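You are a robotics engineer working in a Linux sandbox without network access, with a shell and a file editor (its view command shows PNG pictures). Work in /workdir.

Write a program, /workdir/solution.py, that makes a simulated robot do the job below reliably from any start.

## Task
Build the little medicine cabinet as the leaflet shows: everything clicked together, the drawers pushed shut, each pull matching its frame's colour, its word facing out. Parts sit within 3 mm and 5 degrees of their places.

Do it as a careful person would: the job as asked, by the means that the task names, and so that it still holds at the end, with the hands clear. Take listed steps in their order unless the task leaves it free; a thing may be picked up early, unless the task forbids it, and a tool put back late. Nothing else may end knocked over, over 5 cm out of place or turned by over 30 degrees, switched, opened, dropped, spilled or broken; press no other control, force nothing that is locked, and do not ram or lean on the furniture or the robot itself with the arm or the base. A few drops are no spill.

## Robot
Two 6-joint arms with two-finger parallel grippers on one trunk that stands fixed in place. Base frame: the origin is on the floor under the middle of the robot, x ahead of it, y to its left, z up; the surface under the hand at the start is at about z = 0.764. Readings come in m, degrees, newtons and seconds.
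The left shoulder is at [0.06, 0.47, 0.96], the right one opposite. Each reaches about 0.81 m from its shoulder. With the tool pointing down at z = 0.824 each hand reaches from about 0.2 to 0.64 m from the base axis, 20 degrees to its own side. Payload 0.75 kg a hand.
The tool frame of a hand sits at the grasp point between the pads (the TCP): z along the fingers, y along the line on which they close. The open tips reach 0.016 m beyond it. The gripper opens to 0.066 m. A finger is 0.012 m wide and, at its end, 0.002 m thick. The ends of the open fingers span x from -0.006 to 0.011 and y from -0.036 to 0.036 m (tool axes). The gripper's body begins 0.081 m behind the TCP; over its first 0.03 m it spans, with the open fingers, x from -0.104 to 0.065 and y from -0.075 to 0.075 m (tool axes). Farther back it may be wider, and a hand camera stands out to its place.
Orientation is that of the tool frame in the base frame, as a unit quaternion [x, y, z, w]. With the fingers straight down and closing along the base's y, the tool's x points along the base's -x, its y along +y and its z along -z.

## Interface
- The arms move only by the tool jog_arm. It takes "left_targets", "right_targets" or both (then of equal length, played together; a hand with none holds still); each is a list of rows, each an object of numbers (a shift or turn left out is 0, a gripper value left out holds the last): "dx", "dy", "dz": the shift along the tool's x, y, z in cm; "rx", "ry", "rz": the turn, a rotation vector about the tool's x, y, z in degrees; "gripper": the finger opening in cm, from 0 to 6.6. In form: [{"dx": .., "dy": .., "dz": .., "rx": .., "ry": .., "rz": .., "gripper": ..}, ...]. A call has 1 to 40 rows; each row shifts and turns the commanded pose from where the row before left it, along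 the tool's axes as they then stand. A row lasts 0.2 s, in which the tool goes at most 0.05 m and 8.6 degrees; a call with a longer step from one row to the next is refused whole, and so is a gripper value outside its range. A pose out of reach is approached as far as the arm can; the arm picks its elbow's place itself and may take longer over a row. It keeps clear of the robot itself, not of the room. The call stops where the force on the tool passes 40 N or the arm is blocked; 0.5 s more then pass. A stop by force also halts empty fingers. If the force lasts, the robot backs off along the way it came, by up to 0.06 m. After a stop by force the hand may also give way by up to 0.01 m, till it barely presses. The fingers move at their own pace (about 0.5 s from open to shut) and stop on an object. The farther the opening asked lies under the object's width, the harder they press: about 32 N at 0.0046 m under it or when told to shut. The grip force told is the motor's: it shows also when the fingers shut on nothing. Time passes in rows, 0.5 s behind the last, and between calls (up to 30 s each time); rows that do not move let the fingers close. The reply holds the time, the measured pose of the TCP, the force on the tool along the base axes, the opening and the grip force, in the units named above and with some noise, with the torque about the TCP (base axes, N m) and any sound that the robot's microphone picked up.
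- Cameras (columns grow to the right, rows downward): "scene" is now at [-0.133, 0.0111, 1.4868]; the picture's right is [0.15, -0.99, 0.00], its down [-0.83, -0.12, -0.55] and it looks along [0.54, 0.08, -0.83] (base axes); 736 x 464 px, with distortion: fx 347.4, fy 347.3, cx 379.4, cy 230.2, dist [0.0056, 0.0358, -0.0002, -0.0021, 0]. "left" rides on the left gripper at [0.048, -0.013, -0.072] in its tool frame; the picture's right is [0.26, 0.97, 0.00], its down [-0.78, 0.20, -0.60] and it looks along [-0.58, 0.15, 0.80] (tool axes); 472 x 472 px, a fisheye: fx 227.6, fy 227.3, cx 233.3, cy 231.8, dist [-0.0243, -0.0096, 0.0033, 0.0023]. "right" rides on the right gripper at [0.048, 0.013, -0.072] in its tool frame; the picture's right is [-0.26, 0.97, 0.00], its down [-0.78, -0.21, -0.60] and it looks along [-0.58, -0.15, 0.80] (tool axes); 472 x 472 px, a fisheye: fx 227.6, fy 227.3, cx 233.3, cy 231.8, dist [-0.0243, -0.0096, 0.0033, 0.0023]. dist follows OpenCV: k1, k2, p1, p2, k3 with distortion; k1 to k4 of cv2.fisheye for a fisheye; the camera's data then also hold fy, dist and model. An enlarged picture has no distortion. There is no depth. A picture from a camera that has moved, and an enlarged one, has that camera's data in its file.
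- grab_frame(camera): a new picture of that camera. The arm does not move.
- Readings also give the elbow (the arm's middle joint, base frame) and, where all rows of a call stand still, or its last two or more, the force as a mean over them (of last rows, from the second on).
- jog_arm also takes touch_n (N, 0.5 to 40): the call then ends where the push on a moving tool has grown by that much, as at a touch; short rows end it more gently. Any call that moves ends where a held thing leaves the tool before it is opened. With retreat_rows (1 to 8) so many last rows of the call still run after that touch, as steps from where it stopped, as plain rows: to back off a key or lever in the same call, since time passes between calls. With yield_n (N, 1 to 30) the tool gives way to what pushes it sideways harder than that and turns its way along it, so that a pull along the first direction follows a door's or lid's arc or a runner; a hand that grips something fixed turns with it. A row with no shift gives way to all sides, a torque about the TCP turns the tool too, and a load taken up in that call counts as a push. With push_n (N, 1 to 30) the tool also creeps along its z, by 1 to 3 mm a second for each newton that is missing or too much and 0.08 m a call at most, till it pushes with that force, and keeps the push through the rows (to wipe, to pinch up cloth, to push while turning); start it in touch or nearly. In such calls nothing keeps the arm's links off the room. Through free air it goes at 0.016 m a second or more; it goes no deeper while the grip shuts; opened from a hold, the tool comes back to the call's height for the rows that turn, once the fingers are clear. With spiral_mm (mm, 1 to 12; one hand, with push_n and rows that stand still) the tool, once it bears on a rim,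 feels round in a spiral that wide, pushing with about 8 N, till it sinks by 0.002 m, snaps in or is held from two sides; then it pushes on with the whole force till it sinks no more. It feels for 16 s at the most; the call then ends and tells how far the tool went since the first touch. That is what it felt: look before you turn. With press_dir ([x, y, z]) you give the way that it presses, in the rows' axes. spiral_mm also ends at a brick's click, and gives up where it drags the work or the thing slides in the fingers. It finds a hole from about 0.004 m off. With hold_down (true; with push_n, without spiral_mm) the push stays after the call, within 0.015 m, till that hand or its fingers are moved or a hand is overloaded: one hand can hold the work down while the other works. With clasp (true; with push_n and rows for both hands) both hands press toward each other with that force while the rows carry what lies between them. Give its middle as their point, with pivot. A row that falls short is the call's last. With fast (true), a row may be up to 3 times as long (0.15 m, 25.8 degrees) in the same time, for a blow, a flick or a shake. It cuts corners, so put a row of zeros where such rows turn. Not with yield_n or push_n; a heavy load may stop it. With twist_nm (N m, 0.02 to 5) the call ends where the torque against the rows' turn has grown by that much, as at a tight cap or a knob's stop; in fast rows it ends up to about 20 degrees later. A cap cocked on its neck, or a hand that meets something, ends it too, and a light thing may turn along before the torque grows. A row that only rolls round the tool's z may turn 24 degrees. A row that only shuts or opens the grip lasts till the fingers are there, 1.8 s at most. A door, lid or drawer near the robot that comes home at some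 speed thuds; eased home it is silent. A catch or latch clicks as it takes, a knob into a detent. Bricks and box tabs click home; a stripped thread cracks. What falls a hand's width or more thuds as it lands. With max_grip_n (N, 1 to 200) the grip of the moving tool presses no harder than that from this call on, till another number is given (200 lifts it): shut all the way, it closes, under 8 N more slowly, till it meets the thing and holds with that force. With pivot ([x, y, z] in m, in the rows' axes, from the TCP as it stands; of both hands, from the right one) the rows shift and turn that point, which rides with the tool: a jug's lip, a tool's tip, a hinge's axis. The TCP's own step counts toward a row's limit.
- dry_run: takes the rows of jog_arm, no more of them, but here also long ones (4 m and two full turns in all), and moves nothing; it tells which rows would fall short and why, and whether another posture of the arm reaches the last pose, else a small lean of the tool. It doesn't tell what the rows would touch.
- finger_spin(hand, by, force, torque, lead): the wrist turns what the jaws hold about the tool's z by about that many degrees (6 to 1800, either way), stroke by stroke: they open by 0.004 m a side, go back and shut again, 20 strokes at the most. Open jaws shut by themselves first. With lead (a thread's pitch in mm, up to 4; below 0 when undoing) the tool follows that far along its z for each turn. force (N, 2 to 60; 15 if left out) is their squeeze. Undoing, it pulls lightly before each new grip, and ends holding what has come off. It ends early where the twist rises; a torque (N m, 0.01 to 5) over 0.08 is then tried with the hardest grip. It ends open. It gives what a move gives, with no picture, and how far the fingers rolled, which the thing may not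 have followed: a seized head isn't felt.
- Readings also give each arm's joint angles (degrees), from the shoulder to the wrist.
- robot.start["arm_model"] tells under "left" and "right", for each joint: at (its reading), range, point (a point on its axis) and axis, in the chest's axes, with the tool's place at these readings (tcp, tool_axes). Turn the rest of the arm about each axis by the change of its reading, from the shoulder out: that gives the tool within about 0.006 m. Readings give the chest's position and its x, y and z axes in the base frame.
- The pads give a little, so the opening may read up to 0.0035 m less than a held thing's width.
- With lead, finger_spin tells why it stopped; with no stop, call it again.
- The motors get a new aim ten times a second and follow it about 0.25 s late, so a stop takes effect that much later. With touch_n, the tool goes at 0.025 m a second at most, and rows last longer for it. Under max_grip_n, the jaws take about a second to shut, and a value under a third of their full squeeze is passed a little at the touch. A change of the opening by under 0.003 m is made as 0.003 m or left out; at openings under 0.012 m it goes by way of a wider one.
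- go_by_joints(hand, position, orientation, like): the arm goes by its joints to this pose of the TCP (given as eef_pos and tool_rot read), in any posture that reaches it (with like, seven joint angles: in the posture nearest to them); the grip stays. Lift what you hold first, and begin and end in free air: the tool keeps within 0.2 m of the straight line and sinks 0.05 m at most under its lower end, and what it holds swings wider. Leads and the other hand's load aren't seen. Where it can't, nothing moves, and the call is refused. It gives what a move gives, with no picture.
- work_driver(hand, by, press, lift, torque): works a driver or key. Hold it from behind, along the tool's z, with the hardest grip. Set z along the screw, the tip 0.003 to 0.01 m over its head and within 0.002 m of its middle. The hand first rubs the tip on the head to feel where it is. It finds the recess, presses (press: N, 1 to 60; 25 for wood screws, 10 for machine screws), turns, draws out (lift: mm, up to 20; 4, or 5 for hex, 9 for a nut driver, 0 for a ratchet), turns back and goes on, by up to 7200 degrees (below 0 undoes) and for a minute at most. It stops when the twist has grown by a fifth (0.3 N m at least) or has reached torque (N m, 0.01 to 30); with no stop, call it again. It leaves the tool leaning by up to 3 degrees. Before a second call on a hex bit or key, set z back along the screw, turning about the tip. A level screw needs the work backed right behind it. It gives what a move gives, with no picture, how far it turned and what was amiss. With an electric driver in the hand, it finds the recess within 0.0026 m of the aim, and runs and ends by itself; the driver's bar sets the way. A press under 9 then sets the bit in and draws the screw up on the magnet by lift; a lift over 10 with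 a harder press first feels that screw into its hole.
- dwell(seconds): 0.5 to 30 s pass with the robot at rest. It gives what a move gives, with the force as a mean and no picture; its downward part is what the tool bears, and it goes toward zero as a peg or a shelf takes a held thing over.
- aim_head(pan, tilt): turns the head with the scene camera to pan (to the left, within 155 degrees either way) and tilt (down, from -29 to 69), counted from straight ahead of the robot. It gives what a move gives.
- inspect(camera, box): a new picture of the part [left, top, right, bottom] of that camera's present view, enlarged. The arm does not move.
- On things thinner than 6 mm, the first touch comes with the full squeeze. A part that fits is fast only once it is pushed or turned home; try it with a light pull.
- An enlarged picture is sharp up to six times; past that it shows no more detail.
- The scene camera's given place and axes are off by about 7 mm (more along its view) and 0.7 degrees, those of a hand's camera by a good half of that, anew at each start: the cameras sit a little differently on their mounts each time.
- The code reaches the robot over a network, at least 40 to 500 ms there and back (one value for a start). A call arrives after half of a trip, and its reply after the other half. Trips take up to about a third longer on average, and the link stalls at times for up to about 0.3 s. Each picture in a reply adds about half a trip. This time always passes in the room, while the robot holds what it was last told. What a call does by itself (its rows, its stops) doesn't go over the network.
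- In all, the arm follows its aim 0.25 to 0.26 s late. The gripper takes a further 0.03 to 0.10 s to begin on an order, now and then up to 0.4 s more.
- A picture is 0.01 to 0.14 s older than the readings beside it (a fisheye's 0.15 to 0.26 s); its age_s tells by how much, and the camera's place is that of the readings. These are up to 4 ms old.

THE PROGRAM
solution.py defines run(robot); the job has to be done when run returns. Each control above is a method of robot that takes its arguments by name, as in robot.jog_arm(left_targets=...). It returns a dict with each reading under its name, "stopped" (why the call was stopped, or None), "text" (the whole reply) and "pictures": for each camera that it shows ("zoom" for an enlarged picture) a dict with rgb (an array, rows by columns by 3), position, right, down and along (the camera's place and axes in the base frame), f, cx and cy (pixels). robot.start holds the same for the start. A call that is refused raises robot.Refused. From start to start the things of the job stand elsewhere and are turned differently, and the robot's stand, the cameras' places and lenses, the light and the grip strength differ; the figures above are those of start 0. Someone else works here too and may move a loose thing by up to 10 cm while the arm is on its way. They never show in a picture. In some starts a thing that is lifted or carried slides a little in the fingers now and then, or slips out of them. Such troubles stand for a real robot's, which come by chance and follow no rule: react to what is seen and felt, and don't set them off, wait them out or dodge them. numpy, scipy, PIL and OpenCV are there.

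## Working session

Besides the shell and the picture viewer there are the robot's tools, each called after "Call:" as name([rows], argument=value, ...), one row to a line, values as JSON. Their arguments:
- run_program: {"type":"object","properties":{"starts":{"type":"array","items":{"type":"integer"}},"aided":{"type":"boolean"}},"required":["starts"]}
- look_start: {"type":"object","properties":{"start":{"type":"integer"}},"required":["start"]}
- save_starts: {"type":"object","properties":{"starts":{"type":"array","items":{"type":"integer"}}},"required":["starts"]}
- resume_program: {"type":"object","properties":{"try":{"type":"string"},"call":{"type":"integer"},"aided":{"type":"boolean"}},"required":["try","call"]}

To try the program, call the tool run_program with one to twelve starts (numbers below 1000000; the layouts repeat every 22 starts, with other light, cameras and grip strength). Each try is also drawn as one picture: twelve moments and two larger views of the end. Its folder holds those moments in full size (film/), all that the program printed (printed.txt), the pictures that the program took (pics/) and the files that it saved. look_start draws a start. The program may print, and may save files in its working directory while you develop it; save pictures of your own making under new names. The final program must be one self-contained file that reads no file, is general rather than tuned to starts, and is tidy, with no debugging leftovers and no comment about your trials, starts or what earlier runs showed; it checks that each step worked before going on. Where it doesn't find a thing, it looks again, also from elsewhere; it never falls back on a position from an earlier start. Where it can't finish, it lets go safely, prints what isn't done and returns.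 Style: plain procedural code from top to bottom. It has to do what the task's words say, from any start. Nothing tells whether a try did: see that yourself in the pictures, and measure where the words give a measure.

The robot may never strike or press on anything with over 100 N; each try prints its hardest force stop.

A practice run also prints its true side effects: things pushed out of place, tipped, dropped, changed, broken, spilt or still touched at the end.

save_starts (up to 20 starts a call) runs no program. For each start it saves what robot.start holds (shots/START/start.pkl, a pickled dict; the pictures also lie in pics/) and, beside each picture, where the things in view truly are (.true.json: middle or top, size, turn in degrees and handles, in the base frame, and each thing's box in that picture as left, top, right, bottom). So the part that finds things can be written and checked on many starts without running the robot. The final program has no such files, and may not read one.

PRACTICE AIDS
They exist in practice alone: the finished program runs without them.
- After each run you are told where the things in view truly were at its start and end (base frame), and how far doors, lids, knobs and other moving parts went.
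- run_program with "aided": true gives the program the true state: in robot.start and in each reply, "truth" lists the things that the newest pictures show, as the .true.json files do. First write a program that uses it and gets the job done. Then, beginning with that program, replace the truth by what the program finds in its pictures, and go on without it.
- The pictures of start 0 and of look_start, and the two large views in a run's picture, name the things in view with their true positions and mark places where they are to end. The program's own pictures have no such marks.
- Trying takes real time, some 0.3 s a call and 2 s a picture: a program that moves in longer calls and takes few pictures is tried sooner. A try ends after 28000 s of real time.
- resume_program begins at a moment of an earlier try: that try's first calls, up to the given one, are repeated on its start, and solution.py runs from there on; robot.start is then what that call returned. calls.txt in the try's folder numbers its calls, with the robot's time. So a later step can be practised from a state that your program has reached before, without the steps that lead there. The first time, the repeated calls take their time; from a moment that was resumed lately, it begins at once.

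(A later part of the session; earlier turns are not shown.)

```bash
cd /workdir && cat src/a_geom.py src/b_shapes.py src/c_see.py
```

```text
from contextlib import suppress
from functools import cache
from itertools import product
from types import SimpleNamespace

import cv2
import numpy as np
from scipy.optimize import least_squares
from scipy.spatial import ConvexHull
from scipy.spatial.transform import Rotation

# Lengths are in mm and angles in degrees; poses are 4 x 4 matrices.
X, Y, Z = np.eye(3)
UPRIGHT = np.eye(4)
inv = np.linalg.inv
norm = np.linalg.norm


# ---------------------------------------------------------------- poses

def turn(vector):
    return Rotation.from_rotvec(vector, degrees=True).as_matrix()


def turn_vector(matrix):
    return Rotation.from_matrix(matrix[:3, :3]).as_rotvec(degrees=True)


def pose(position=(0, 0, 0), rotation=np.eye(3)):
    result = np.eye(4)
    result[:3, :3] = rotation
    result[:3, 3] = position
    return result


def shift(x=0, y=0, z=0):
    return pose((x, y, z))


def spin(vector):
    return pose(rotation=turn(vector))


def apply(frame, points):
    return np.asarray(points, float) @ frame[:3, :3].T + frame[:3, 3]


def unit(vectors):
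    return vectors / np.maximum(norm(vectors, axis=-1, keepdims=True), 1e-12)


def gap_between(a, b):
    """Shift and turn that lead from pose a to pose b, along a's axes."""
    step = inv(a) @ b
    return np.r_[step[:3, 3], turn_vector(step)]


def moved(frame, gap):
    return frame @ pose(gap[:3], turn(gap[3:]))


def carried(frame):
    """Turns a small gap along the axes of `frame` into one along the axes that `frame` is given in."""
    rotation, lever = frame[:3, :3], np.cross(np.eye(3), frame[:3, 3])
    return np.block([[rotation, np.radians(lever @ rotation)], [0 * rotation, rotation]])


def heading(frame):
    return np.degrees(np.arctan2(frame[1, 0] - frame[0, 1], frame[0, 0] + frame[1, 1]))


# ---------------------------------------------------------------- shapes of the parts
# A part's x points to the cabinet's back, its y to the left and its z up.

COLOURS = ("blue", "green", "yellow")


def block(x, y, z):
    return [(a, b, c) for a in x for b in y for c in z]


def post(y, rings, x=0.0):
    angles = np.radians(np.arange(0, 360, 18))
    return [(x + r * np.cos(a), y + r * np.sin(a), z) for r, z in rings for a in angles]


def make_shape(colour, pieces, spacing):
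    """Convex pieces (corners, edge radius) -> their planes, and samples of the outer edges."""
    solids, samples = [], []
    for corners, radius in pieces:
        hull = ConvexHull(np.array(corners, float))
        planes = hull.equations
        solids.append(np.unique(planes.round(5) + 0.0, axis=0))
        for face, neighbours in enumerate(hull.neighbors):
            for k, other in enumerate(neighbours):
                if other < face or planes[face, :3] @ planes[other, :3] > 0.9999:
                    continue
                a, b = hull.points[np.delete(hull.simplices[face], k)]
                count = max(1, round(norm(b - a) / spacing))
                for s in (np.arange(count) + 0.5) / count:
                    samples.append(np.r_[a + s * (b - a), unit(b - a), planes[face, :3], planes[other, :3], radius])
    samples = np.array(samples)
    point, along, first = samples[:, 0:3], samples[:, 3:6], samples[:, 6:9]
    angles = np.radians(np.arange(7.5, 360, 15))[:, None, None]
    ring = np.cos(angles) * first + np.sin(angles) * np.cross(along, first)
    probes = point + 0.1 * ring
    filled = np.any([(probes @ s[:, :3].T + s[:, 3] < 0).all(-1) for s in solids], axis=0)
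    count = filled.sum(0)
    smooth = (first * samples[:, 9:12]).sum(1) > 0.9
    keep = (count < 22) & ((count != 12) | smooth)
    samples[count >= 12, 12] = 0
    outward = unit((ring * ~filled[..., None]).sum(0))
    samples = np.c_[samples, outward, smooth | (samples[:, 12] > 2)][keep]
    return {"solids": solids, "colours": [colour] * len(solids), "edges": samples,
            "corners": [np.array(corners, float) for corners, _ in pieces]}


def frame_shape(colour):
    """Origin: the middle of the rim."""
    pieces = [block((-58, 58), (side * 52, side * 56), (-46.5, 0)) for side in (-1, 1)]
    pieces += [block((54, 58), (-52, 52), (-46.5, 0)),
               block((-58, -54), (-52, 52), (-6, 0)),
               block((-58, 58), (-56, 56), (-49.6, -46.5))]
    return make_shape(colour, [(piece, 1.0) for piece in pieces], 4)


def top_shape():
    """Origin: the middle of the face that rests on the upper frame."""
    pieces = [(block((-58, 58), (side * 51.7, side * 56), (2.5, 16)), 0.6) for side in (-1, 1)]
    pieces += [(block((side * 53.7, side * 58), (-51.7, 51.7), (2.5, 16)), 0.6) for side in (-1, 1)]
    pieces += [(block((-58, 58), (-56, 56), (0.2, 2.5)), 0.6)]
    pieces += [(post(side * 28, [(3.7, 2.5), (3.7, 11.2), (3, 12.2)]), 0) for side in (-1, 1)]
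    return make_shape("white", pieces, 4)


def drawer_shape():
    """Origin: the middle of the front's lower edge, on its inner face."""
    pieces = [(block((-3.3, 0), (-55, 55), (0, 42)), 0.6),
              (block((-23, -3.3), (-20, 20), (0.6, 3.5)), 0.6),
              (block((0, 107.3), (-48.2, 48.2), (0, 3)), 0),
              (block((107.3, 110.2), (-48.2, 48.2), (3, 33.3)), 0)]
    pieces += [(block((0, 106.5), (side * 48.2, side * 51), (0, 36.7)) + block([110.2], [side * 48.2], (0, 36.7)), 0)
               for side in (-1, 1)]
    pieces += [(post(side * 11, [(3, 3.5), (3, 7), (2.2, 12.1)], -14), 0) for side in (-1, 1)]
    return make_shape("white", pieces, 4)


def handle_shape():
    """Origin: between the feet."""
    pieces = [(block((-7.75, 7.75), (-37.55, 37.55), (28.5, 41.35)), 3)]
    pieces += [(post(side * 28, [(7.86, 0), (7.86, 30.5)]), 0) for side in (-1, 1)]
    return make_shape("red", pieces, 2)


def pull_shape(colour):
    """Origin: between the holes. The word is on the front."""
    return make_shape(colour, [(block((-8, 8), (-21, 21), (0, 21.2)), 0.9)], 1.2)


@cache
def finger_shape(opening):
    """The fingers' ends in the tool's frame."""
    outline = [(-1, 0, 16), (9, 0, 16), (-1, 1.6, 16), (9, 1.6, 16),
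               (-13.6, 3.4, -20), (16.6, 3.4, -20), (16, 17.3, -20), (-13.6, 17.3, -20)]
    pieces = [([(x, side * (opening / 2 + y), z) for x, y, z in outline], 0) for side in (-1, 1)]
    shape = make_shape("black", pieces, 1.0)
    shape["edges"] = shape["edges"][shape["edges"][:, 2] > -12]
    return shape


@cache
def hand_shape(opening):
    """The fingers and, with a margin round them, the rail, wrist and cameras, in the tool's frame."""
    tip = block((-1, 9), (0, 2), [16]) + block((-14, 17), (0, 18), [-20])
    root = tip[4:] + block((-25, 25), (0, 31), [-55]) + block((-22, 22), (-10, 20), [-81])
    pieces = [[(x, side * (opening / 2 + y), z) for x, y, z in piece] for piece in (tip, root) for side in (-1, 1)]
    pieces += [block((-29, 29), (-80, 80), (-115, -76)),
               block((-36, 36), (-38, 38), (-225, -115)),
               block((-108, -29), (-28, 28), (-140, -89)),
               block((29, 67), (-28, 28), (-100, -64))]
    return make_shape("black", [(piece, 0) for piece in pieces], 7)


def join(parts):
    """One shape from several (shape, pose) pairs."""
    whole = {"solids": [], "colours": [], "edges": [], "corners": []}
    for shape, place in parts:
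        whole["solids"] += [planes @ inv(place) for planes in shape["solids"]]
        whole["colours"] += shape["colours"]
        whole["corners"] += [apply(place, corners) for corners in shape["corners"]]
        edges = shape["edges"].copy()
        for i in (0, 3, 6, 9, 13):
            edges[:, i:i + 3] = edges[:, i:i + 3] @ place[:3, :3].T
        edges[:, :3] += place[:3, 3]
        whole["edges"].append(edges)
    whole["edges"] = np.concatenate(whole["edges"])
    return whole


def middle_of(shape):
    corners = np.concatenate(shape["corners"])
    return (corners.min(0) + corners.max(0)) / 2


def around(shape, place, margin):
    """Corners of a box round the shape."""
    corners = np.concatenate(shape["corners"])
    return apply(place, block(*zip(corners.min(0) - margin, corners.max(0) + margin)))


# ---------------------------------------------------------------- pictures

def camera_pose(picture):
    axes = np.c_[picture["right"], picture["down"], picture["along"]]
    return pose(np.array(picture["position"]) * 1000, Rotation.from_matrix(axes).as_matrix())


def project(picture, points):
    """Pixels of points given in the camera's frame."""
    x, y, z = np.moveaxis(np.asarray(points, float), -1, 0)
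    if picture.get("model") == "fisheye":
        k = picture["dist"]
        r = np.maximum(np.hypot(x, y), 1e-9)
        t = np.arctan2(r, z)
        s = np.minimum(t, 1.3) ** 2
        scale = t * (1 + s * (k[0] + s * (k[1] + s * (k[2] + s * k[3])))) / r
        a, b = x * scale, y * scale
    else:
        a, b = x / np.maximum(z, 1), y / np.maximum(z, 1)
        if "dist" in picture:
            k = picture["dist"]
            s = a * a + b * b
            scale = 1 + s * (k[0] + s * (k[1] + s * k[4]))
            a, b = (a * scale + 2 * k[2] * a * b + k[3] * (s + 2 * a * a),
                    b * scale + k[2] * (s + 2 * b * b) + 2 * k[3] * a * b)
    return np.stack([picture["cx"] + picture["f"] * a, picture["cy"] + picture.get("fy", picture["f"]) * b], -1)


def sample(image, pixels):
    grid = pixels.astype(np.float32).reshape(len(pixels), -1, 2)
    values = cv2.remap(image, grid, None, cv2.INTER_LINEAR, borderMode=cv2.BORDER_REPLICATE)
    return values.reshape(pixels.shape[:-1] + image.shape[2:])


def first_hit(solids, eye, points):
    """For rays from the eye through the points: where they first meet a solid (1 = at the point), and which."""
    rays = points - eye
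    nearest, which = np.full(len(points), np.inf), np.full(len(points), -1)
    for index, planes in enumerate(solids):
        slope = rays @ planes[:, :3].T
        where = -(planes[:, :3] @ eye + planes[:, 3]) / np.where(np.abs(slope) < 1e-9, 1e-9, slope)
        enter = np.where(slope < 0, where, -np.inf).max(1)
        leave = np.where(slope >= 0, where, np.inf).min(1)
        hit = (enter < leave) & (enter > 0) & (enter < nearest)
        nearest[hit], which[hit] = enter[hit], index
    return nearest, which


def visible_edges(shape, place, screens=()):
    """Edge samples seen from the camera: points, directions, the piece to either side of each, and the colour behind."""
    eye = inv(place)[:3, 3]
    edges = shape["edges"]
    point, along, first, second = (edges[:, i:i + 3] for i in (0, 3, 6, 9))
    radius, outward, smooth = edges[:, 12:13], edges[:, 13:16], edges[:, 16] > 0
    ray = unit(point - eye)
    outline = (first * ray).sum(1) * (second * ray).sum(1) < 0
    across = unit(np.cross(along, ray))
    across *= np.sign((across * outward).sum(1, keepdims=True) + 1e-9)
    keep = (outline | ~smooth) & (np.abs((along * ray).sum(1)) < 0.97)
    keep &= first_hit(shape["solids"], eye, point + 0.15 * outward)[0] > 1
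    behind = np.full(len(point), "none", "U6")
    for other, other_place in screens:
        to_other = inv(other_place) @ place
        where, which = first_hit(other["solids"], apply(to_other, eye), apply(to_other, (point + outward)[keep]))
        behind[keep] = np.where(which < 0, behind[keep], np.array(other["colours"])[which])
        keep[keep] = where > 1
    rounded = point + radius * (np.where(outline[:, None], across, unit(first + second)) - first - second)
    inner = first_hit(shape["solids"], eye, (point - 0.6 * across)[keep])[1]
    outer = first_hit(shape["solids"], eye, (point + 0.6 * across)[keep])[1]
    return rounded[keep], along[keep], across[keep], inner, outer, behind[keep], np.flatnonzero(keep)


def ramp(values, low, high):
    return np.clip((values - low) / (high - low), 0, 1)


def colour_maps(picture):
    """How much each pixel looks like each colour of the kit, like the board and like the black hand."""
    if "maps" not in picture:
        rgb = cv2.GaussianBlur(picture["rgb"].astype(np.float32), (0, 0), 0.8)
        logs = np.log(rgb + 5)
        a, b = logs[..., 0] - logs[..., 1], logs[..., 2] - logs[..., 1]
        bright = rgb.max(2)
        grey = ramp(np.abs(a), 0.3, 0.15) * ramp(np.abs(b), 0.35, 0.2)
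        blue = ramp(b - a, 0.25, 0.5) * ramp(b, 0.1, 0.3)
        picture["maps"] = {
            "blue": blue,
            "green": ramp(a, -0.15, -0.4) * ramp(b, -0.15, -0.35),
            "yellow": ramp(b, -0.7, -1.0) * ramp(a, -0.15, 0) * ramp(a, 0.6, 0.45),
            "red": ramp(a, 0.45, 0.8) * ramp(b, 0.45, 0.25),
            "white": ramp(a - b, 0.42, 0.28) * ramp(b, 0.45, 0.25) * ramp(a, -0.4, -0.2) * ramp(bright, 45, 70),
            "wood": ramp(a - b, 0.25, 0.35) * ramp(b, -0.9, -0.7) * ramp(a, -0.05, 0.03) * ramp(a, 0.5, 0.4),
            "black": grey * ramp(bright, 65, 50) * (1 - blue),
            "smooth": rgb}
    return picture["maps"]


def tones(rgb):
    """Brightness and hue on a scale that does not change with the light."""
    logs = np.log(rgb + 5)
    return np.concatenate([np.log(rgb.mean(-1, keepdims=True) + 20), 0.5 * (logs[..., ::2] - logs[..., 1:2])], -1)


def edge_evidence(picture, shape, place, screens, reach):
    """For each edge sample: how its pixel moves with the pose, and the evidence for and against an edge across it."""
    maps = colour_maps(picture)
    points, along, across, inner, outer, behind, index = visible_edges(shape, place, screens)
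    seen = apply(place, points)
    pixel = project(picture, seen)
    moves = np.stack([project(picture, seen + 0.1 * axis) - pixel for axis in place[:3, :3].T], -1) * 10
    tangent = unit(np.einsum("nij,nj->ni", moves, along))
    normal = tangent[:, ::-1] * (1, -1)
    normal *= np.sign(np.einsum("ni,nij,nj->n", normal, moves, across))[:, None]
    slope = np.einsum("ni,nij->nj", normal, moves)
    slopes = np.c_[slope, np.radians(np.cross(points - middle_of(shape), slope))]
    height, width = picture["rgb"].shape[:2]
    keep = (pixel > 3).all(1) & (pixel < (width - 4, height - 4)).all(1) & (seen[:, 2] > 10) & (inner >= 0)
    if "black" in shape["colours"]:
        keep &= outer < 0
    if keep.sum() < 12:
        return None
    facing = (shape["edges"][index, 6:12].reshape(-1, 2, 3) * unit(inv(place)[:3, 3] - points)[:, None]).sum(2)
    mirroring = ramp(np.where(facing > 0, facing, 1).min(1), 0.45, 0.25)[:, None]
    pixel, tangent, normal, inner, outer, behind, mirroring = (
        values[keep] for values in (pixel, tangent, normal, inner, outer, behind, mirroring))
    side = int(np.clip(picture["f"] / norm(seen, axis=1).mean(), 3, 6))
    offsets = np.arange(-reach - side, reach + side + 1)
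    line = pixel[:, None] + offsets[:, None] * normal[:, None]
    strips = [sample(maps["smooth"], line + step * tangent[:, None]) for step in (-3, 0, 3)]
    profile = np.mean(strips, axis=0)
    steep = norm(profile[:, 2:] - profile[:, :-2], axis=2)
    crest = (steep / np.maximum(cv2.dilate(steep, np.ones((1, 5), np.uint8)), 1e-6)) ** 4
    rise = norm(tones(profile[:, 2:]) - tones(profile[:, :-2]), axis=2) / 2
    slant = norm(tones(strips[2]) - tones(strips[0]), axis=2)[:, 1:-1] / 6
    rise = cv2.dilate(np.maximum(rise - 1.5 * slant, 0), np.ones((1, 3), np.uint8))
    evidence = (crest * rise ** 2 / (rise ** 2 + 0.012 ** 2) * (0.6 + 0.4 * np.tanh(rise / 0.06)))[:, side - 1:1 - side]
    colours = np.array(shape["colours"] + ["none"])
    seen_as = {colour: sample(values, line) for colour, values in maps.items() if colour != "smooth"}
    free = 1 - seen_as["black"] * ("black" not in shape["colours"])
    against = np.zeros_like(evidence)
    for colour in set(shape["colours"]):
        inside, outside = colours[inner] == colour, colours[outer] == colour
        unlike = np.max([seen_as[other] * (0.5 if other == "white" else 1) for other in seen_as if other != colour], 0)
        possible = 0.1 + 0.9 * np.maximum(seen_as[colour], 0.8 * (1 - unlike * (1 - 0.7 * mirroring)))
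        evidence[inside] *= possible[inside, :-2 * side]
        evidence[outside] *= possible[outside, 2 * side:]
        rim = inside & (outer < 0) & (behind != colour)
        evidence[rim] *= 1 - (0.6 if colour == "white" else 0.85) * seen_as[colour][rim, 2 * side:]
        if colour in (*COLOURS, "red"):
            against[rim] += 0.6 * seen_as[colour][rim, 2 * side:]
            against[inside] += 0.4 * (seen_as["wood"] * (1 - mirroring) * (1 - seen_as[colour]))[inside, :-2 * side]
    clear = free[:, :-2 * side] * free[:, 2 * side:]
    evidence *= np.where((outer < 0)[:, None], 0.3 + 0.7 * clear, clear)
    return slopes[keep], evidence, clear[:, reach], pixel, against


def fit_shape(picture, shape, guess, spread, screens=(), trust=None):
    """Pose of a shape in the camera's frame from its edges.

    spread: how far the guess may be off, as (mm, degrees) or per axis of the shape.
    Returns the pose, the share of its edges that were found, and the error's covariance.
    """
    spread = np.repeat(spread, 6 // len(spread)).astype(float)
    middle = pose(middle_of(shape))
    place, share, hessian = guess, 0.0, np.diag(spread ** -2)
    scale = picture["f"] / max(norm((guess @ middle)[:3, 3]), 60)
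    size = norm(np.ptp(np.concatenate(shape["corners"]), axis=0)) / 2
    width = (spread[:3].max() + np.radians(spread[3:].max()) * size * 0.5) * scale
    prior = np.diag((spread if trust is None else np.repeat(trust, 6 // len(trust))) ** -2.0)
    random = np.random.default_rng(0)
    for stage in (1, 0.4, 0.15, 0, 0):
        reach = int(np.clip(2 * stage * width, 7, 110))
        found = edge_evidence(picture, shape, place, screens, reach)
        if found is None:
            return guess, 0.0, np.diag(spread ** 2)
        slopes, evidence, clear, _, against = found
        offsets = np.arange(-reach, reach + 1)
        drift = gap_between(guess @ middle, place @ middle)
        rows = np.arange(len(slopes))
        steps = np.zeros((1, 6))
        blur = max(stage * width / 6, 1.0)
        if stage * width > 2:
            table = cv2.GaussianBlur(cv2.dilate(evidence - 0.5 * against, np.ones((1, 2 * int(blur / 2) + 1), np.uint8)),
                                     (2 * int(2 * blur) + 1, 1), blur / 1.5)
            tries = random.normal(size=(2500, 6)) * spread * stage * random.uniform(0.2, 1, (2500, 1))
            columns = np.clip(np.rint(tries @ slopes.T).astype(int), -reach, reach) + reach
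            for index in np.argsort(-table[rows, columns].sum(1))[:150]:
                if len(steps) < 10 and np.abs((steps - tries[index]) @ slopes.T).mean(1).min() > 0.8 * blur:
                    steps = np.r_[steps, tries[index:index + 1]]
        best = None
        for step in steps:
            for sigma in np.geomspace(1.5 * blur, max(blur / 3, 1.0), 7):
                expected = slopes @ step
                weight = evidence * np.exp(-0.5 * ((offsets - expected[:, None]) / sigma) ** 2)
                total = weight.sum(1)
                target = (weight @ offsets) / np.maximum(total, 1e-9)
                weighted = slopes.T * (total / (total + 0.3)) / (4 + sigma ** 2 + (sigma - 1) ** 2 * len(rows) / 30)
                matrix = weighted @ slopes + prior
                step = step + np.linalg.solve(matrix, 1.5 * weighted @ (target - expected) - prior @ (drift + step))
            columns = np.clip(np.rint(slopes @ step).astype(int), -reach, reach) + reach
            score = (weight.max(1) - against[rows, columns]).sum() - 2 * (drift + step) @ prior @ (drift + step)
            if best is None or score > best[0]:
                best = score, step, matrix, weight.max(1)
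        _, step, hessian, support = best
        place = place @ middle @ pose(step[:3], turn(step[3:])) @ inv(middle)
        share = (support > 0.2).sum() / max(clear.sum(), 0.35 * len(clear))
    return place, share, inv(hessian)


def silhouettes(picture, shape, place, scale=1.0):
    """Masks of the shape's colours as the camera would see them."""
    height, width = picture["rgb"].shape[:2]
    labels = np.zeros((round(height * scale), round(width * scale)), np.uint8)
    names = sorted(set(shape["colours"]))
    pieces = [(apply(place, corners), colour) for corners, colour in zip(shape["corners"], shape["colours"])]
    for corners, colour in sorted(pieces, key=lambda piece: -norm(piece[0].mean(0))):
        if corners[:, 2].min() > 5:
            pixels = np.clip(project(picture, corners) * scale, -3000, 3000)
            cv2.fillConvexPoly(labels, cv2.convexHull(np.int32(pixels * 8)), names.index(colour) + 1, shift=3)
    return {name: (labels == index + 1).astype(np.float32) for index, name in enumerate(names)}


def centre_by_colour(picture, shape, guess, reach):
    """Turns a guess about the camera till it lies on its colours, by up to `reach` mm.

    Returns it and how well the colours match (0 to 1).
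    """
    middle = apply(guess, middle_of(shape))
    per_mm = picture["f"] / norm(middle)
    scale = min(1.0, 1.0 / per_mm, 40 / (reach * per_mm))
    pad = int(reach * per_mm * scale) + 1
    maps = colour_maps(picture)
    hidden = maps["black"] * ("black" not in shape["colours"])
    score, area = 0, 1e-6
    for colour, mask in silhouettes(picture, shape, guess, scale).items():
        signed = cv2.resize(2 * maps[colour] - 1 + hidden, mask.shape[::-1], interpolation=cv2.INTER_AREA)
        band = 2 * int(max(1, 3 * per_mm * scale)) + 1
        template = 1.5 * mask - 0.5 * cv2.dilate(mask, np.ones((band, band), np.uint8))
        score = score + cv2.matchTemplate(np.pad(signed, pad), template, cv2.TM_CCORR)
        area += np.abs(template).sum()
    score = score / area - 0.03 * (np.hypot(*np.mgrid[-pad:pad + 1, -pad:pad + 1]) / pad) ** 2
    best = np.unravel_index(score.argmax(), score.shape)
    wanted = (np.array(best[::-1]) - pad) / scale
    moves = np.stack([project(picture, middle + axis) - project(picture, middle) for axis in (X, Y, Z)], -1)
    step = np.linalg.lstsq(np.r_[moves, [unit(middle)]], np.r_[wanted, 0], rcond=None)[0]
    return spin(np.degrees(np.cross(unit(middle), step) / norm(middle))) @ guess, score.max()
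```

```bash
cd /workdir && cat src/d_arm.py src/e_move.py src/f_look.py
```

```text
# ---------------------------------------------------------------- the arms' geometry

UPPER_ARM, UPPER_ARM_BEND, FOREARM, HAND_LENGTH = 305.85, 11.23, 300.0, 199.7
LOW = np.array([-150, -90, 18, -165, 8, -168])
HIGH = np.array([150, 68, 168, 165, 122, 168])
SHOULDER = {"left": np.array([60.0, 470, 960]), "right": np.array([60.0, -470, 960])}


def about(axis, degrees):
    c, s = np.cos(np.radians(degrees)), np.sin(np.radians(degrees))
    i, j = (2, 0) if axis == "y" else (0, 1)
    matrix = np.zeros(np.shape(degrees) + (3, 3)) + np.eye(3)
    matrix[..., i, i], matrix[..., i, j], matrix[..., j, i], matrix[..., j, j] = c, -s, s, c
    return matrix


def arm_points(hand, q):
    """Elbow, wrist and the tool's pose at these joint angles."""
    base = about("z", q[0])
    elbow = SHOULDER[hand] + base @ about("y", q[1] + UPPER_ARM_BEND)[:, 2] * UPPER_ARM
    forearm = base @ about("y", q[1] + q[2])
    wrist = elbow + forearm[:, 2] * FOREARM
    axes = forearm @ about("z", q[3]) @ about("y", q[4]) @ about("z", q[5])
    return elbow, wrist, pose(wrist + axes[:, 2] * HAND_LENGTH, axes)


def tool_at(hand, q):
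    return arm_points(hand, q)[2]


def joints_for(hand, tools):
    """Joint angles for one or many tool poses. Towards a pose that is too far, the arm is stretched out."""
    x, y, z = np.moveaxis(tools[..., :3, 3] - tools[..., :3, 2] * HAND_LENGTH - SHOULDER[hand], -1, 0)
    bend = np.arccos(np.clip((x * x + y * y + z * z - UPPER_ARM ** 2 - FOREARM ** 2) / (2 * UPPER_ARM * FOREARM), -1, 1))
    lift = np.arctan2(np.hypot(x, y), z) - np.arctan2(FOREARM * np.sin(bend), UPPER_ARM + FOREARM * np.cos(bend))
    waist, lift, bend = np.degrees([np.arctan2(y, x), lift, bend])
    m = np.swapaxes(about("z", waist) @ about("y", lift + bend), -1, -2) @ tools[..., :3, :3]
    wrist = np.degrees([np.arctan2(m[..., 1, 2], m[..., 0, 2]), np.arccos(np.clip(m[..., 2, 2], -1, 1)),
                        np.arctan2(m[..., 2, 1], -m[..., 2, 0])])
    return np.stack([waist, lift - UPPER_ARM_BEND, bend + UPPER_ARM_BEND, *wrist], -1)


def within_limits(q, margin=0):
    return ((q >= LOW + margin) & (q <= HIGH - margin)).all(-1)


def jacobian(hand, q):
    """Shift (mm) and turn (degrees) of the tool along the base axes for each degree of each joint."""
    here = tool_at(hand, q)
    nudged = [tool_at(hand, q + 0.01 * step) for step in np.eye(6)]
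    return 100 * np.array([np.r_[(m - here)[:3, 3], turn_vector(m @ inv(here))] for m in nudged]).T



# ---------------------------------------------------------------- moving

class Stuck(Exception):
    """A step of the job cannot be done."""


state = SimpleNamespace()
STIFFNESS = np.radians([43, 265, 227, 10.4, 37, 10.4])
# How far each joint rests from its aim after it has moved down and after it has moved up.
LAG = np.array([[0.12, 0.32, 0.75, 0.15, 0.2, 0.12], [-0.18, -0.72, 0.05, -0.2, -0.28, -0.18]])
LAG_PER_METRE = np.array([[0, 2.6, 0, 0, 0, 0], [0, 1.9, 0, 0, 0, 0]])


def take_readings(reply):
    state.reply = reply
    state.snapped = state.snapped or "snap" in reply["text"] or "click" in reply["text"]
    for hand in SHOULDER:
        if hand + "_eef_pos" in reply:
            axes = Rotation.from_quat(reply[hand + "_tool_rot"]).as_matrix()
            state.read[hand] = pose(np.array(reply[hand + "_eef_pos"]) * 1000, axes)
            state.joints[hand] = joints_for(hand, state.read[hand])
            state.gap[hand] = reply[hand + "_finger_gap"] * 1000
            state.force[hand] = np.array(reply[hand + "_wrist_force"])
            if state.held[hand] is not None:
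                state.held[hand].place = tool(hand) @ inv(state.held[hand].grip)
    return reply


def begin(robot):
    state.robot, state.read, state.joints, state.gap, state.force = robot, {}, {}, {}, {}
    state.held, state.snapped = {hand: None for hand in SHOULDER}, False
    take_readings(robot.start)
    state.aim = {hand: q - lag_at(hand, q).mean(0) for hand, q in state.joints.items()}
    state.lens = {name: dict(picture) for name, picture in robot.start["pictures"].items()}
    state.told_mount = {hand: inv(state.read[hand]) @ camera_pose(state.lens[hand]) for hand in SHOULDER}
    state.mount = dict(state.told_mount)
    state.errors = {hand: np.zeros(9) for hand in SHOULDER}
    state.sightings = {hand: [] for hand in SHOULDER}
    state.parts, state.board, state.drawers = make_parts(), None, {}
    state.ready = state.inspected = False
    state.body = [(cabinet().shape, UPRIGHT)]


def lag_at(hand, q):
    reach = norm((tool_at(hand, q)[:3, 3] - SHOULDER[hand])[:2]) / 1000
    return LAG + LAG_PER_METRE * reach


def other_hand(hand):
    return "right" if hand == "left" else "left"


def true_tool(hand, q, errors=None):
    """Where the tool truly is when the joints read q."""
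    errors = state.errors[hand] if errors is None else errors
    return pose(errors[6:]) @ tool_at(hand, q + errors[:6])


def tool(hand):
    return true_tool(hand, state.joints[hand])


def joints_to(hand, targets):
    """The readings at which the tool truly has these poses."""
    errors = state.errors[hand]
    return joints_for(hand, pose(-errors[6:]) @ targets) - errors[:6]


def joint_path(hand, start, goal, step=35, angle=7):
    length = norm((tool_at(hand, goal) - tool_at(hand, start))[:3, 3])
    count = int(np.ceil(max(length / step, np.abs(goal - start).max() / angle, 1)))
    return [start + s * (goal - start) for s in np.arange(1, count + 1) / count]


def straight_path(hand, start, goal, step=35, angle=7):
    """Joint angles along a straight line of the tool, where the arm can follow one."""
    swung = joint_path(hand, start, goal, step, angle)
    places = np.linspace(tool_at(hand, start)[:3, 3], tool_at(hand, goal)[:3, 3], len(swung) + 1)[1:]
    path = joints_for(hand, np.array([pose(place, tool_at(hand, q)[:3, :3]) for place, q in zip(places, swung)]))
    return list(path) if within_limits(path, -3).all() and np.abs(path - swung).max() < 40 else swung


def send(hand, aims, opening=None):
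    """Moves the motors' aim through a list of joint angles."""
    rows, passed = [], [state.aim[hand]]
    for q in aims:
        size = gap_between(tool_at(hand, passed[-1]), tool_at(hand, q))
        for part in np.linspace(passed[-1], q, int(max(norm(size[:3]) / 42, norm(size[3:]) / 7.5)) + 2)[1:]:
            step = gap_between(tool_at(hand, passed[-1]), tool_at(hand, part)) * (0.1, 0.1, 0.1, 1, 1, 1)
            rows.append(dict(zip(("dx", "dy", "dz", "rx", "ry", "rz"), map(float, step))))
            passed.append(part)
    if opening is not None:
        rows[0]["gripper"] = opening / 10
    for first in range(0, len(rows), 40):
        reply = take_readings(state.robot.jog_arm(**{hand + "_targets": rows[first:first + 40]}))
        state.aim[hand] = passed[min(first + 40, len(rows))]
        note("move", hand, rows[first:first + 40], passed[first:first + 41])
        if reply["stopped"]:
            state.aim[hand] = state.joints[hand]
            raise Stuck(f"the {hand} arm was stopped: {reply['stopped']}")


def set_grip(hand, opening):
    send(hand, [state.aim[hand]], opening)


def follow(hand, path, opening=None, free=True):
    """Moves the joints through a list of angles, aiming each ahead by as much as its friction holds it back.

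    In free air the aim is eased at the end, so that the arm does not creep on, and where the
    joints come to rest tells how far the motors' aim has drifted from the one reckoned here.
    """
    last, run, aims = state.joints[hand], np.zeros(6), []
    *path, before, goal = [last] + list(path)
    for q in (path + [before])[1:] + [before + share * (goal - before) for share in (0.55, 0.85, 1, 1)]:
        step, lag = np.where(np.abs(q - last) > 0.08, q - last, 0), lag_at(hand, q)
        last, run = last + step, step + run * (step * run >= 0)
        aims.append(q - np.select([run < 0, run > 0], lag, lag.mean(0)))
    send(hand, np.clip(aims + [goal - lag.mean(0)] * free, LOW - 2, HIGH + 2), opening)
    if free:
        state.aim[hand] = state.aim[hand] + np.clip(0.35 * (state.joints[hand] - goal), -1, 1)


def move_through(hand, targets, step=12, free=True):
    """Moves the tool along straight lines, as far as the arm reaches. Returns what it misses the last pose by."""
    path = [state.joints[hand]]
    for target in targets:
        path += straight_path(hand, path[-1], np.clip(joints_to(hand, target), LOW, HIGH), step)
    follow(hand, path[1:], free=free)
    note("at", (tool(hand) - targets[-1])[:3, 3], gap_between(targets[-1], tool(hand))[3:])
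    return (tool(hand) - targets[-1])[:3, 3]


def glide(hand, way, step=12, free=True):
    move_through(hand, [pose(way) @ tool(hand)], step, free)


def slopes_at(hand, point):
    """The jacobian of a point that rides with the tool."""
    here = tool(hand)
    return carried(pose((here - here @ point)[:3, 3])) @ jacobian(hand, state.joints[hand] + state.errors[hand][:6])


def turn_joint(hand, joint, angle, lag, rows=1, ease=True):
    """Turns one joint while friction holds the others still."""
    middle, one = lag_at(hand, state.joints[hand]).mean(0), np.eye(6)[joint]
    rest, ahead = state.joints[hand] - middle, middle[joint] - lag
    aims = [rest + one * (ahead + angle * min(row / rows, 1)) for row in range(1, rows + 3)]
    send(hand, aims + [rest + one * angle] * ease)
    if ease:
        state.aim[hand] = state.aim[hand] + 0.5 * (state.joints[hand] - middle - rest) * (1 - one)


def above(hand, target, height):
    """Joint angles from which the shoulder alone lowers the tool by that height into a pose."""
    q = joints_to(hand, target)
    return q + np.eye(6)[1] * height / jacobian(hand, q)[2, 1]


def line_up(hand, target, point, fine):
    """Nudges one joint at a time till the shoulder alone would lower a point of the tool to where it is at the target."""
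    weight, lag = np.array([1, 1, 0, 0.5, 0.5, 0.5]), lag_at(hand, state.joints[hand])
    for _ in range(12):
        here, goal, slopes = tool(hand) @ point, target @ point, slopes_at(hand, point)
        level = np.eye(6) - np.outer(slopes[:, 1], np.eye(6)[2]) / slopes[2, 1]
        miss = weight * (level @ np.r_[(goal - here)[:3, 3], turn_vector(goal @ inv(here))])
        note("line up", miss / np.maximum(weight, 0.1), (here - goal)[2, 3])
        if norm(miss[:3]) < fine and norm(miss[3:]) < 0.5:
            return True
        slopes = weight[:, None] * (level @ slopes)
        size = (slopes ** 2).sum(0) + 1e-6
        angles = miss @ slopes / size
        joint = np.argmax((angles ** 2 - 0.05 ** 2) * size - 1e3 * np.eye(6)[1])
        side, wanted = int(angles[joint] > 0), state.joints[hand][joint] + angles[joint]
        turn_joint(hand, joint, angles[joint], lag[side, joint])
        lag[side, joint] += 0.6 * (state.joints[hand][joint] - wanted)
    return False


def lower(hand, depth):
    """Lowers the tool by the shoulder alone, which keeps it from skidding when it meets something."""
    q = state.joints[hand]
    turn_joint(hand, 1, -depth / jacobian(hand, q)[2, 1], lag_at(hand, q)[1, 1], int(depth / 2) + 1, False)


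def press(hand, direction):
    """Pushes harder and harder along a direction till a snap is heard."""
    start, lag = tool(hand), lag_at(hand, state.joints[hand])
    for force in np.arange(3, 40, 2):
        if state.snapped or -state.force[hand] @ direction > 34:
            break
        q = joints_to(hand, pose((tool(hand) - start)[:3, 3] @ direction * direction) @ start)
        strain = np.degrees(jacobian(hand, q)[:3].T @ direction) * force / 1000 / STIFFNESS
        play = (lag[0] - lag[1]) / 2
        aim = q - lag.mean(0) + strain + np.clip(2 * strain, -play, play)
        try:
            send(hand, joint_path(hand, state.aim[hand], aim, 4) + [aim] * 2)
        except Stuck:
            break
        note("press", force, (tool(hand) - start)[:3, 3], state.force[hand])
    send(hand, joint_path(hand, state.aim[hand], state.joints[hand] - lag.mean(0), 8))

# ---------------------------------------------------------------- looking

def photograph(camera, points=None):
    """A picture, enlarged round these points (in the camera's frame) where that helps."""
    if points is not None:
        lens = state.lens[camera]
        size = np.array(lens["rgb"].shape[1::-1])
        pixels = np.clip(project(lens, points), 0, size - 1)
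        half = max((np.ptp(pixels, axis=0) / size).max() / 2, 0.075) * size
        if half[0] < 0.37 * size[0] or camera == "scene":
            half = np.minimum(half, size / 2)
            centre = np.clip((pixels.min(0) + pixels.max(0)) / 2, half, size - half)
            box = [int(v) for v in np.r_[centre - half, centre + half]]
            return take_readings(state.robot.inspect(camera=camera, box=box))["pictures"]["zoom"]
    return take_readings(state.robot.grab_frame(camera=camera))["pictures"][camera]


def eye(camera):
    """True pose of a camera."""
    return state.head if camera == "scene" else tool(camera) @ state.mount[camera]


def look(camera, shape, guess, spread, screens=(), picture=None, trust=None, astray=0):
    """Pose of a shape as a camera sees it, the share of its edges that were found, and the error's covariance.

    astray: how far the shape may be from the guess, if that is more than its edges can be followed.
    """
    if picture is None:
        picture = photograph(camera, around(shape, inv(eye(camera)) @ guess, 4 + max(spread[0], astray)))
    to_camera = inv(eye(camera))
    screens = [(other, to_camera @ place) for other, place in screens if in_front(to_camera, other, place, shape, guess)]
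    starts = [to_camera @ guess]
    if astray:
        starts.append(centre_by_colour(picture, shape, starts[0], 1.5 * astray)[0])
    fits = [fit_shape(picture, shape, start, spread, screens, trust) for start in starts]
    place, share, covariance = max(fits, key=lambda fit: fit[1])
    note("look", camera, picture, shape, place, share, gap_between(starts[0], place), screens)
    return eye(camera) @ place, share, covariance


def in_front(to_camera, screen, screen_place, shape, place):
    """Whether one shape may hide some of another."""
    balls = []
    for corners in (around(screen, to_camera @ screen_place, 0), around(shape, to_camera @ place, 0)):
        centre = corners.mean(0)
        balls.append((centre, np.arcsin(min(1, norm(corners[0] - centre) / norm(centre)))))
    (a, half_a), (b, half_b) = balls
    return np.arccos(np.clip(unit(a) @ unit(b), -1, 1)) < half_a + half_b


def find_mount(hand):
    """Finds where the camera sits on the hand from the open fingers in its picture."""
    fingers = finger_shape(state.gap[hand])
    guess = inv(state.told_mount[hand])
    picture = photograph(hand, apply(guess, block((-10, 14), (-50, 50), (0, 20))))
    fits = [fit_shape(picture, fingers, guess @ shift(z=z), (5, 0.2)) for z in (0, -6, 6)]
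    place, share, _ = max(fits, key=lambda fit: fit[1])
    note("mount", hand, picture, fingers, place, share, gap_between(guess, place))
    if share > 0.8:
        state.mount[hand] = inv(place)
    return share > 0.8


def hand_and_load(hand):
    fingers = [(finger_shape(round(state.gap[hand])), tool(hand))]
    return fingers + [(load.shape, load.place) for load in state.held.values() if load is not None]


def hands():
    return [(hand_shape(round(state.gap[hand])), tool(hand)) for hand in SHOULDER]


def is_held(part):
    return any(part is load for load in state.held.values())


def take_bearings(hand):
    """Finds the pose of a hand's camera from the known things in its picture, and learns the arm's errors from it."""
    to_camera = inv(eye(hand))
    things = [(shape, place) for shape, place in known_things(state.held[hand] or state.held[other_hand(hand)])
              for centre in [apply(to_camera @ place, middle_of(shape))] if unit(centre)[2] > 0.55 and centre[2] < 380]
    if sum(np.ptp(around(shape, UPRIGHT, 0), axis=0).max() for shape, _ in things) < 100:
        return False
    scenery, new = join(things), len(state.sightings[hand]) < 3
    place, share, covariance = look(hand, scenery, UPRIGHT, (8, 3) if new else (4, 1.5), hand_and_load(hand),
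                                    photograph(hand), (20, 6), astray=25 * new)
    if share < 0.5:
        return False
    middle = pose(middle_of(scenery))
    weight = np.linalg.cholesky(inv(4 * covariance + np.diag(np.repeat((1.2, 0.3), 3) ** 2))).T
    state.sightings[hand].append((state.joints[hand], to_camera @ place @ middle, middle, weight))
    learn_errors(hand)
    return True


def learn_errors(hand):
    """Fits the joints' zero errors to all that the hand's camera has seen, most closely to what it saw last."""
    sightings = state.sightings[hand][-12:]

    def misfit(errors):
        gaps = [weight @ gap_between(true_tool(hand, q, errors) @ state.mount[hand] @ seen, place)
                for q, seen, place, weight in sightings]
        gaps[-1] *= 2.5
        return np.r_[np.ravel(gaps), errors / (1.5, 1.5, 1.5, 2.5, 2.5, 2.5, 8, 8, 3)]

    before = tool(hand)
    state.errors[hand] = least_squares(misfit, state.errors[hand], loss="soft_l1", f_scale=3).x
    note("errors", hand, state.errors[hand], "shift", gap_between(before, tool(hand)))
```

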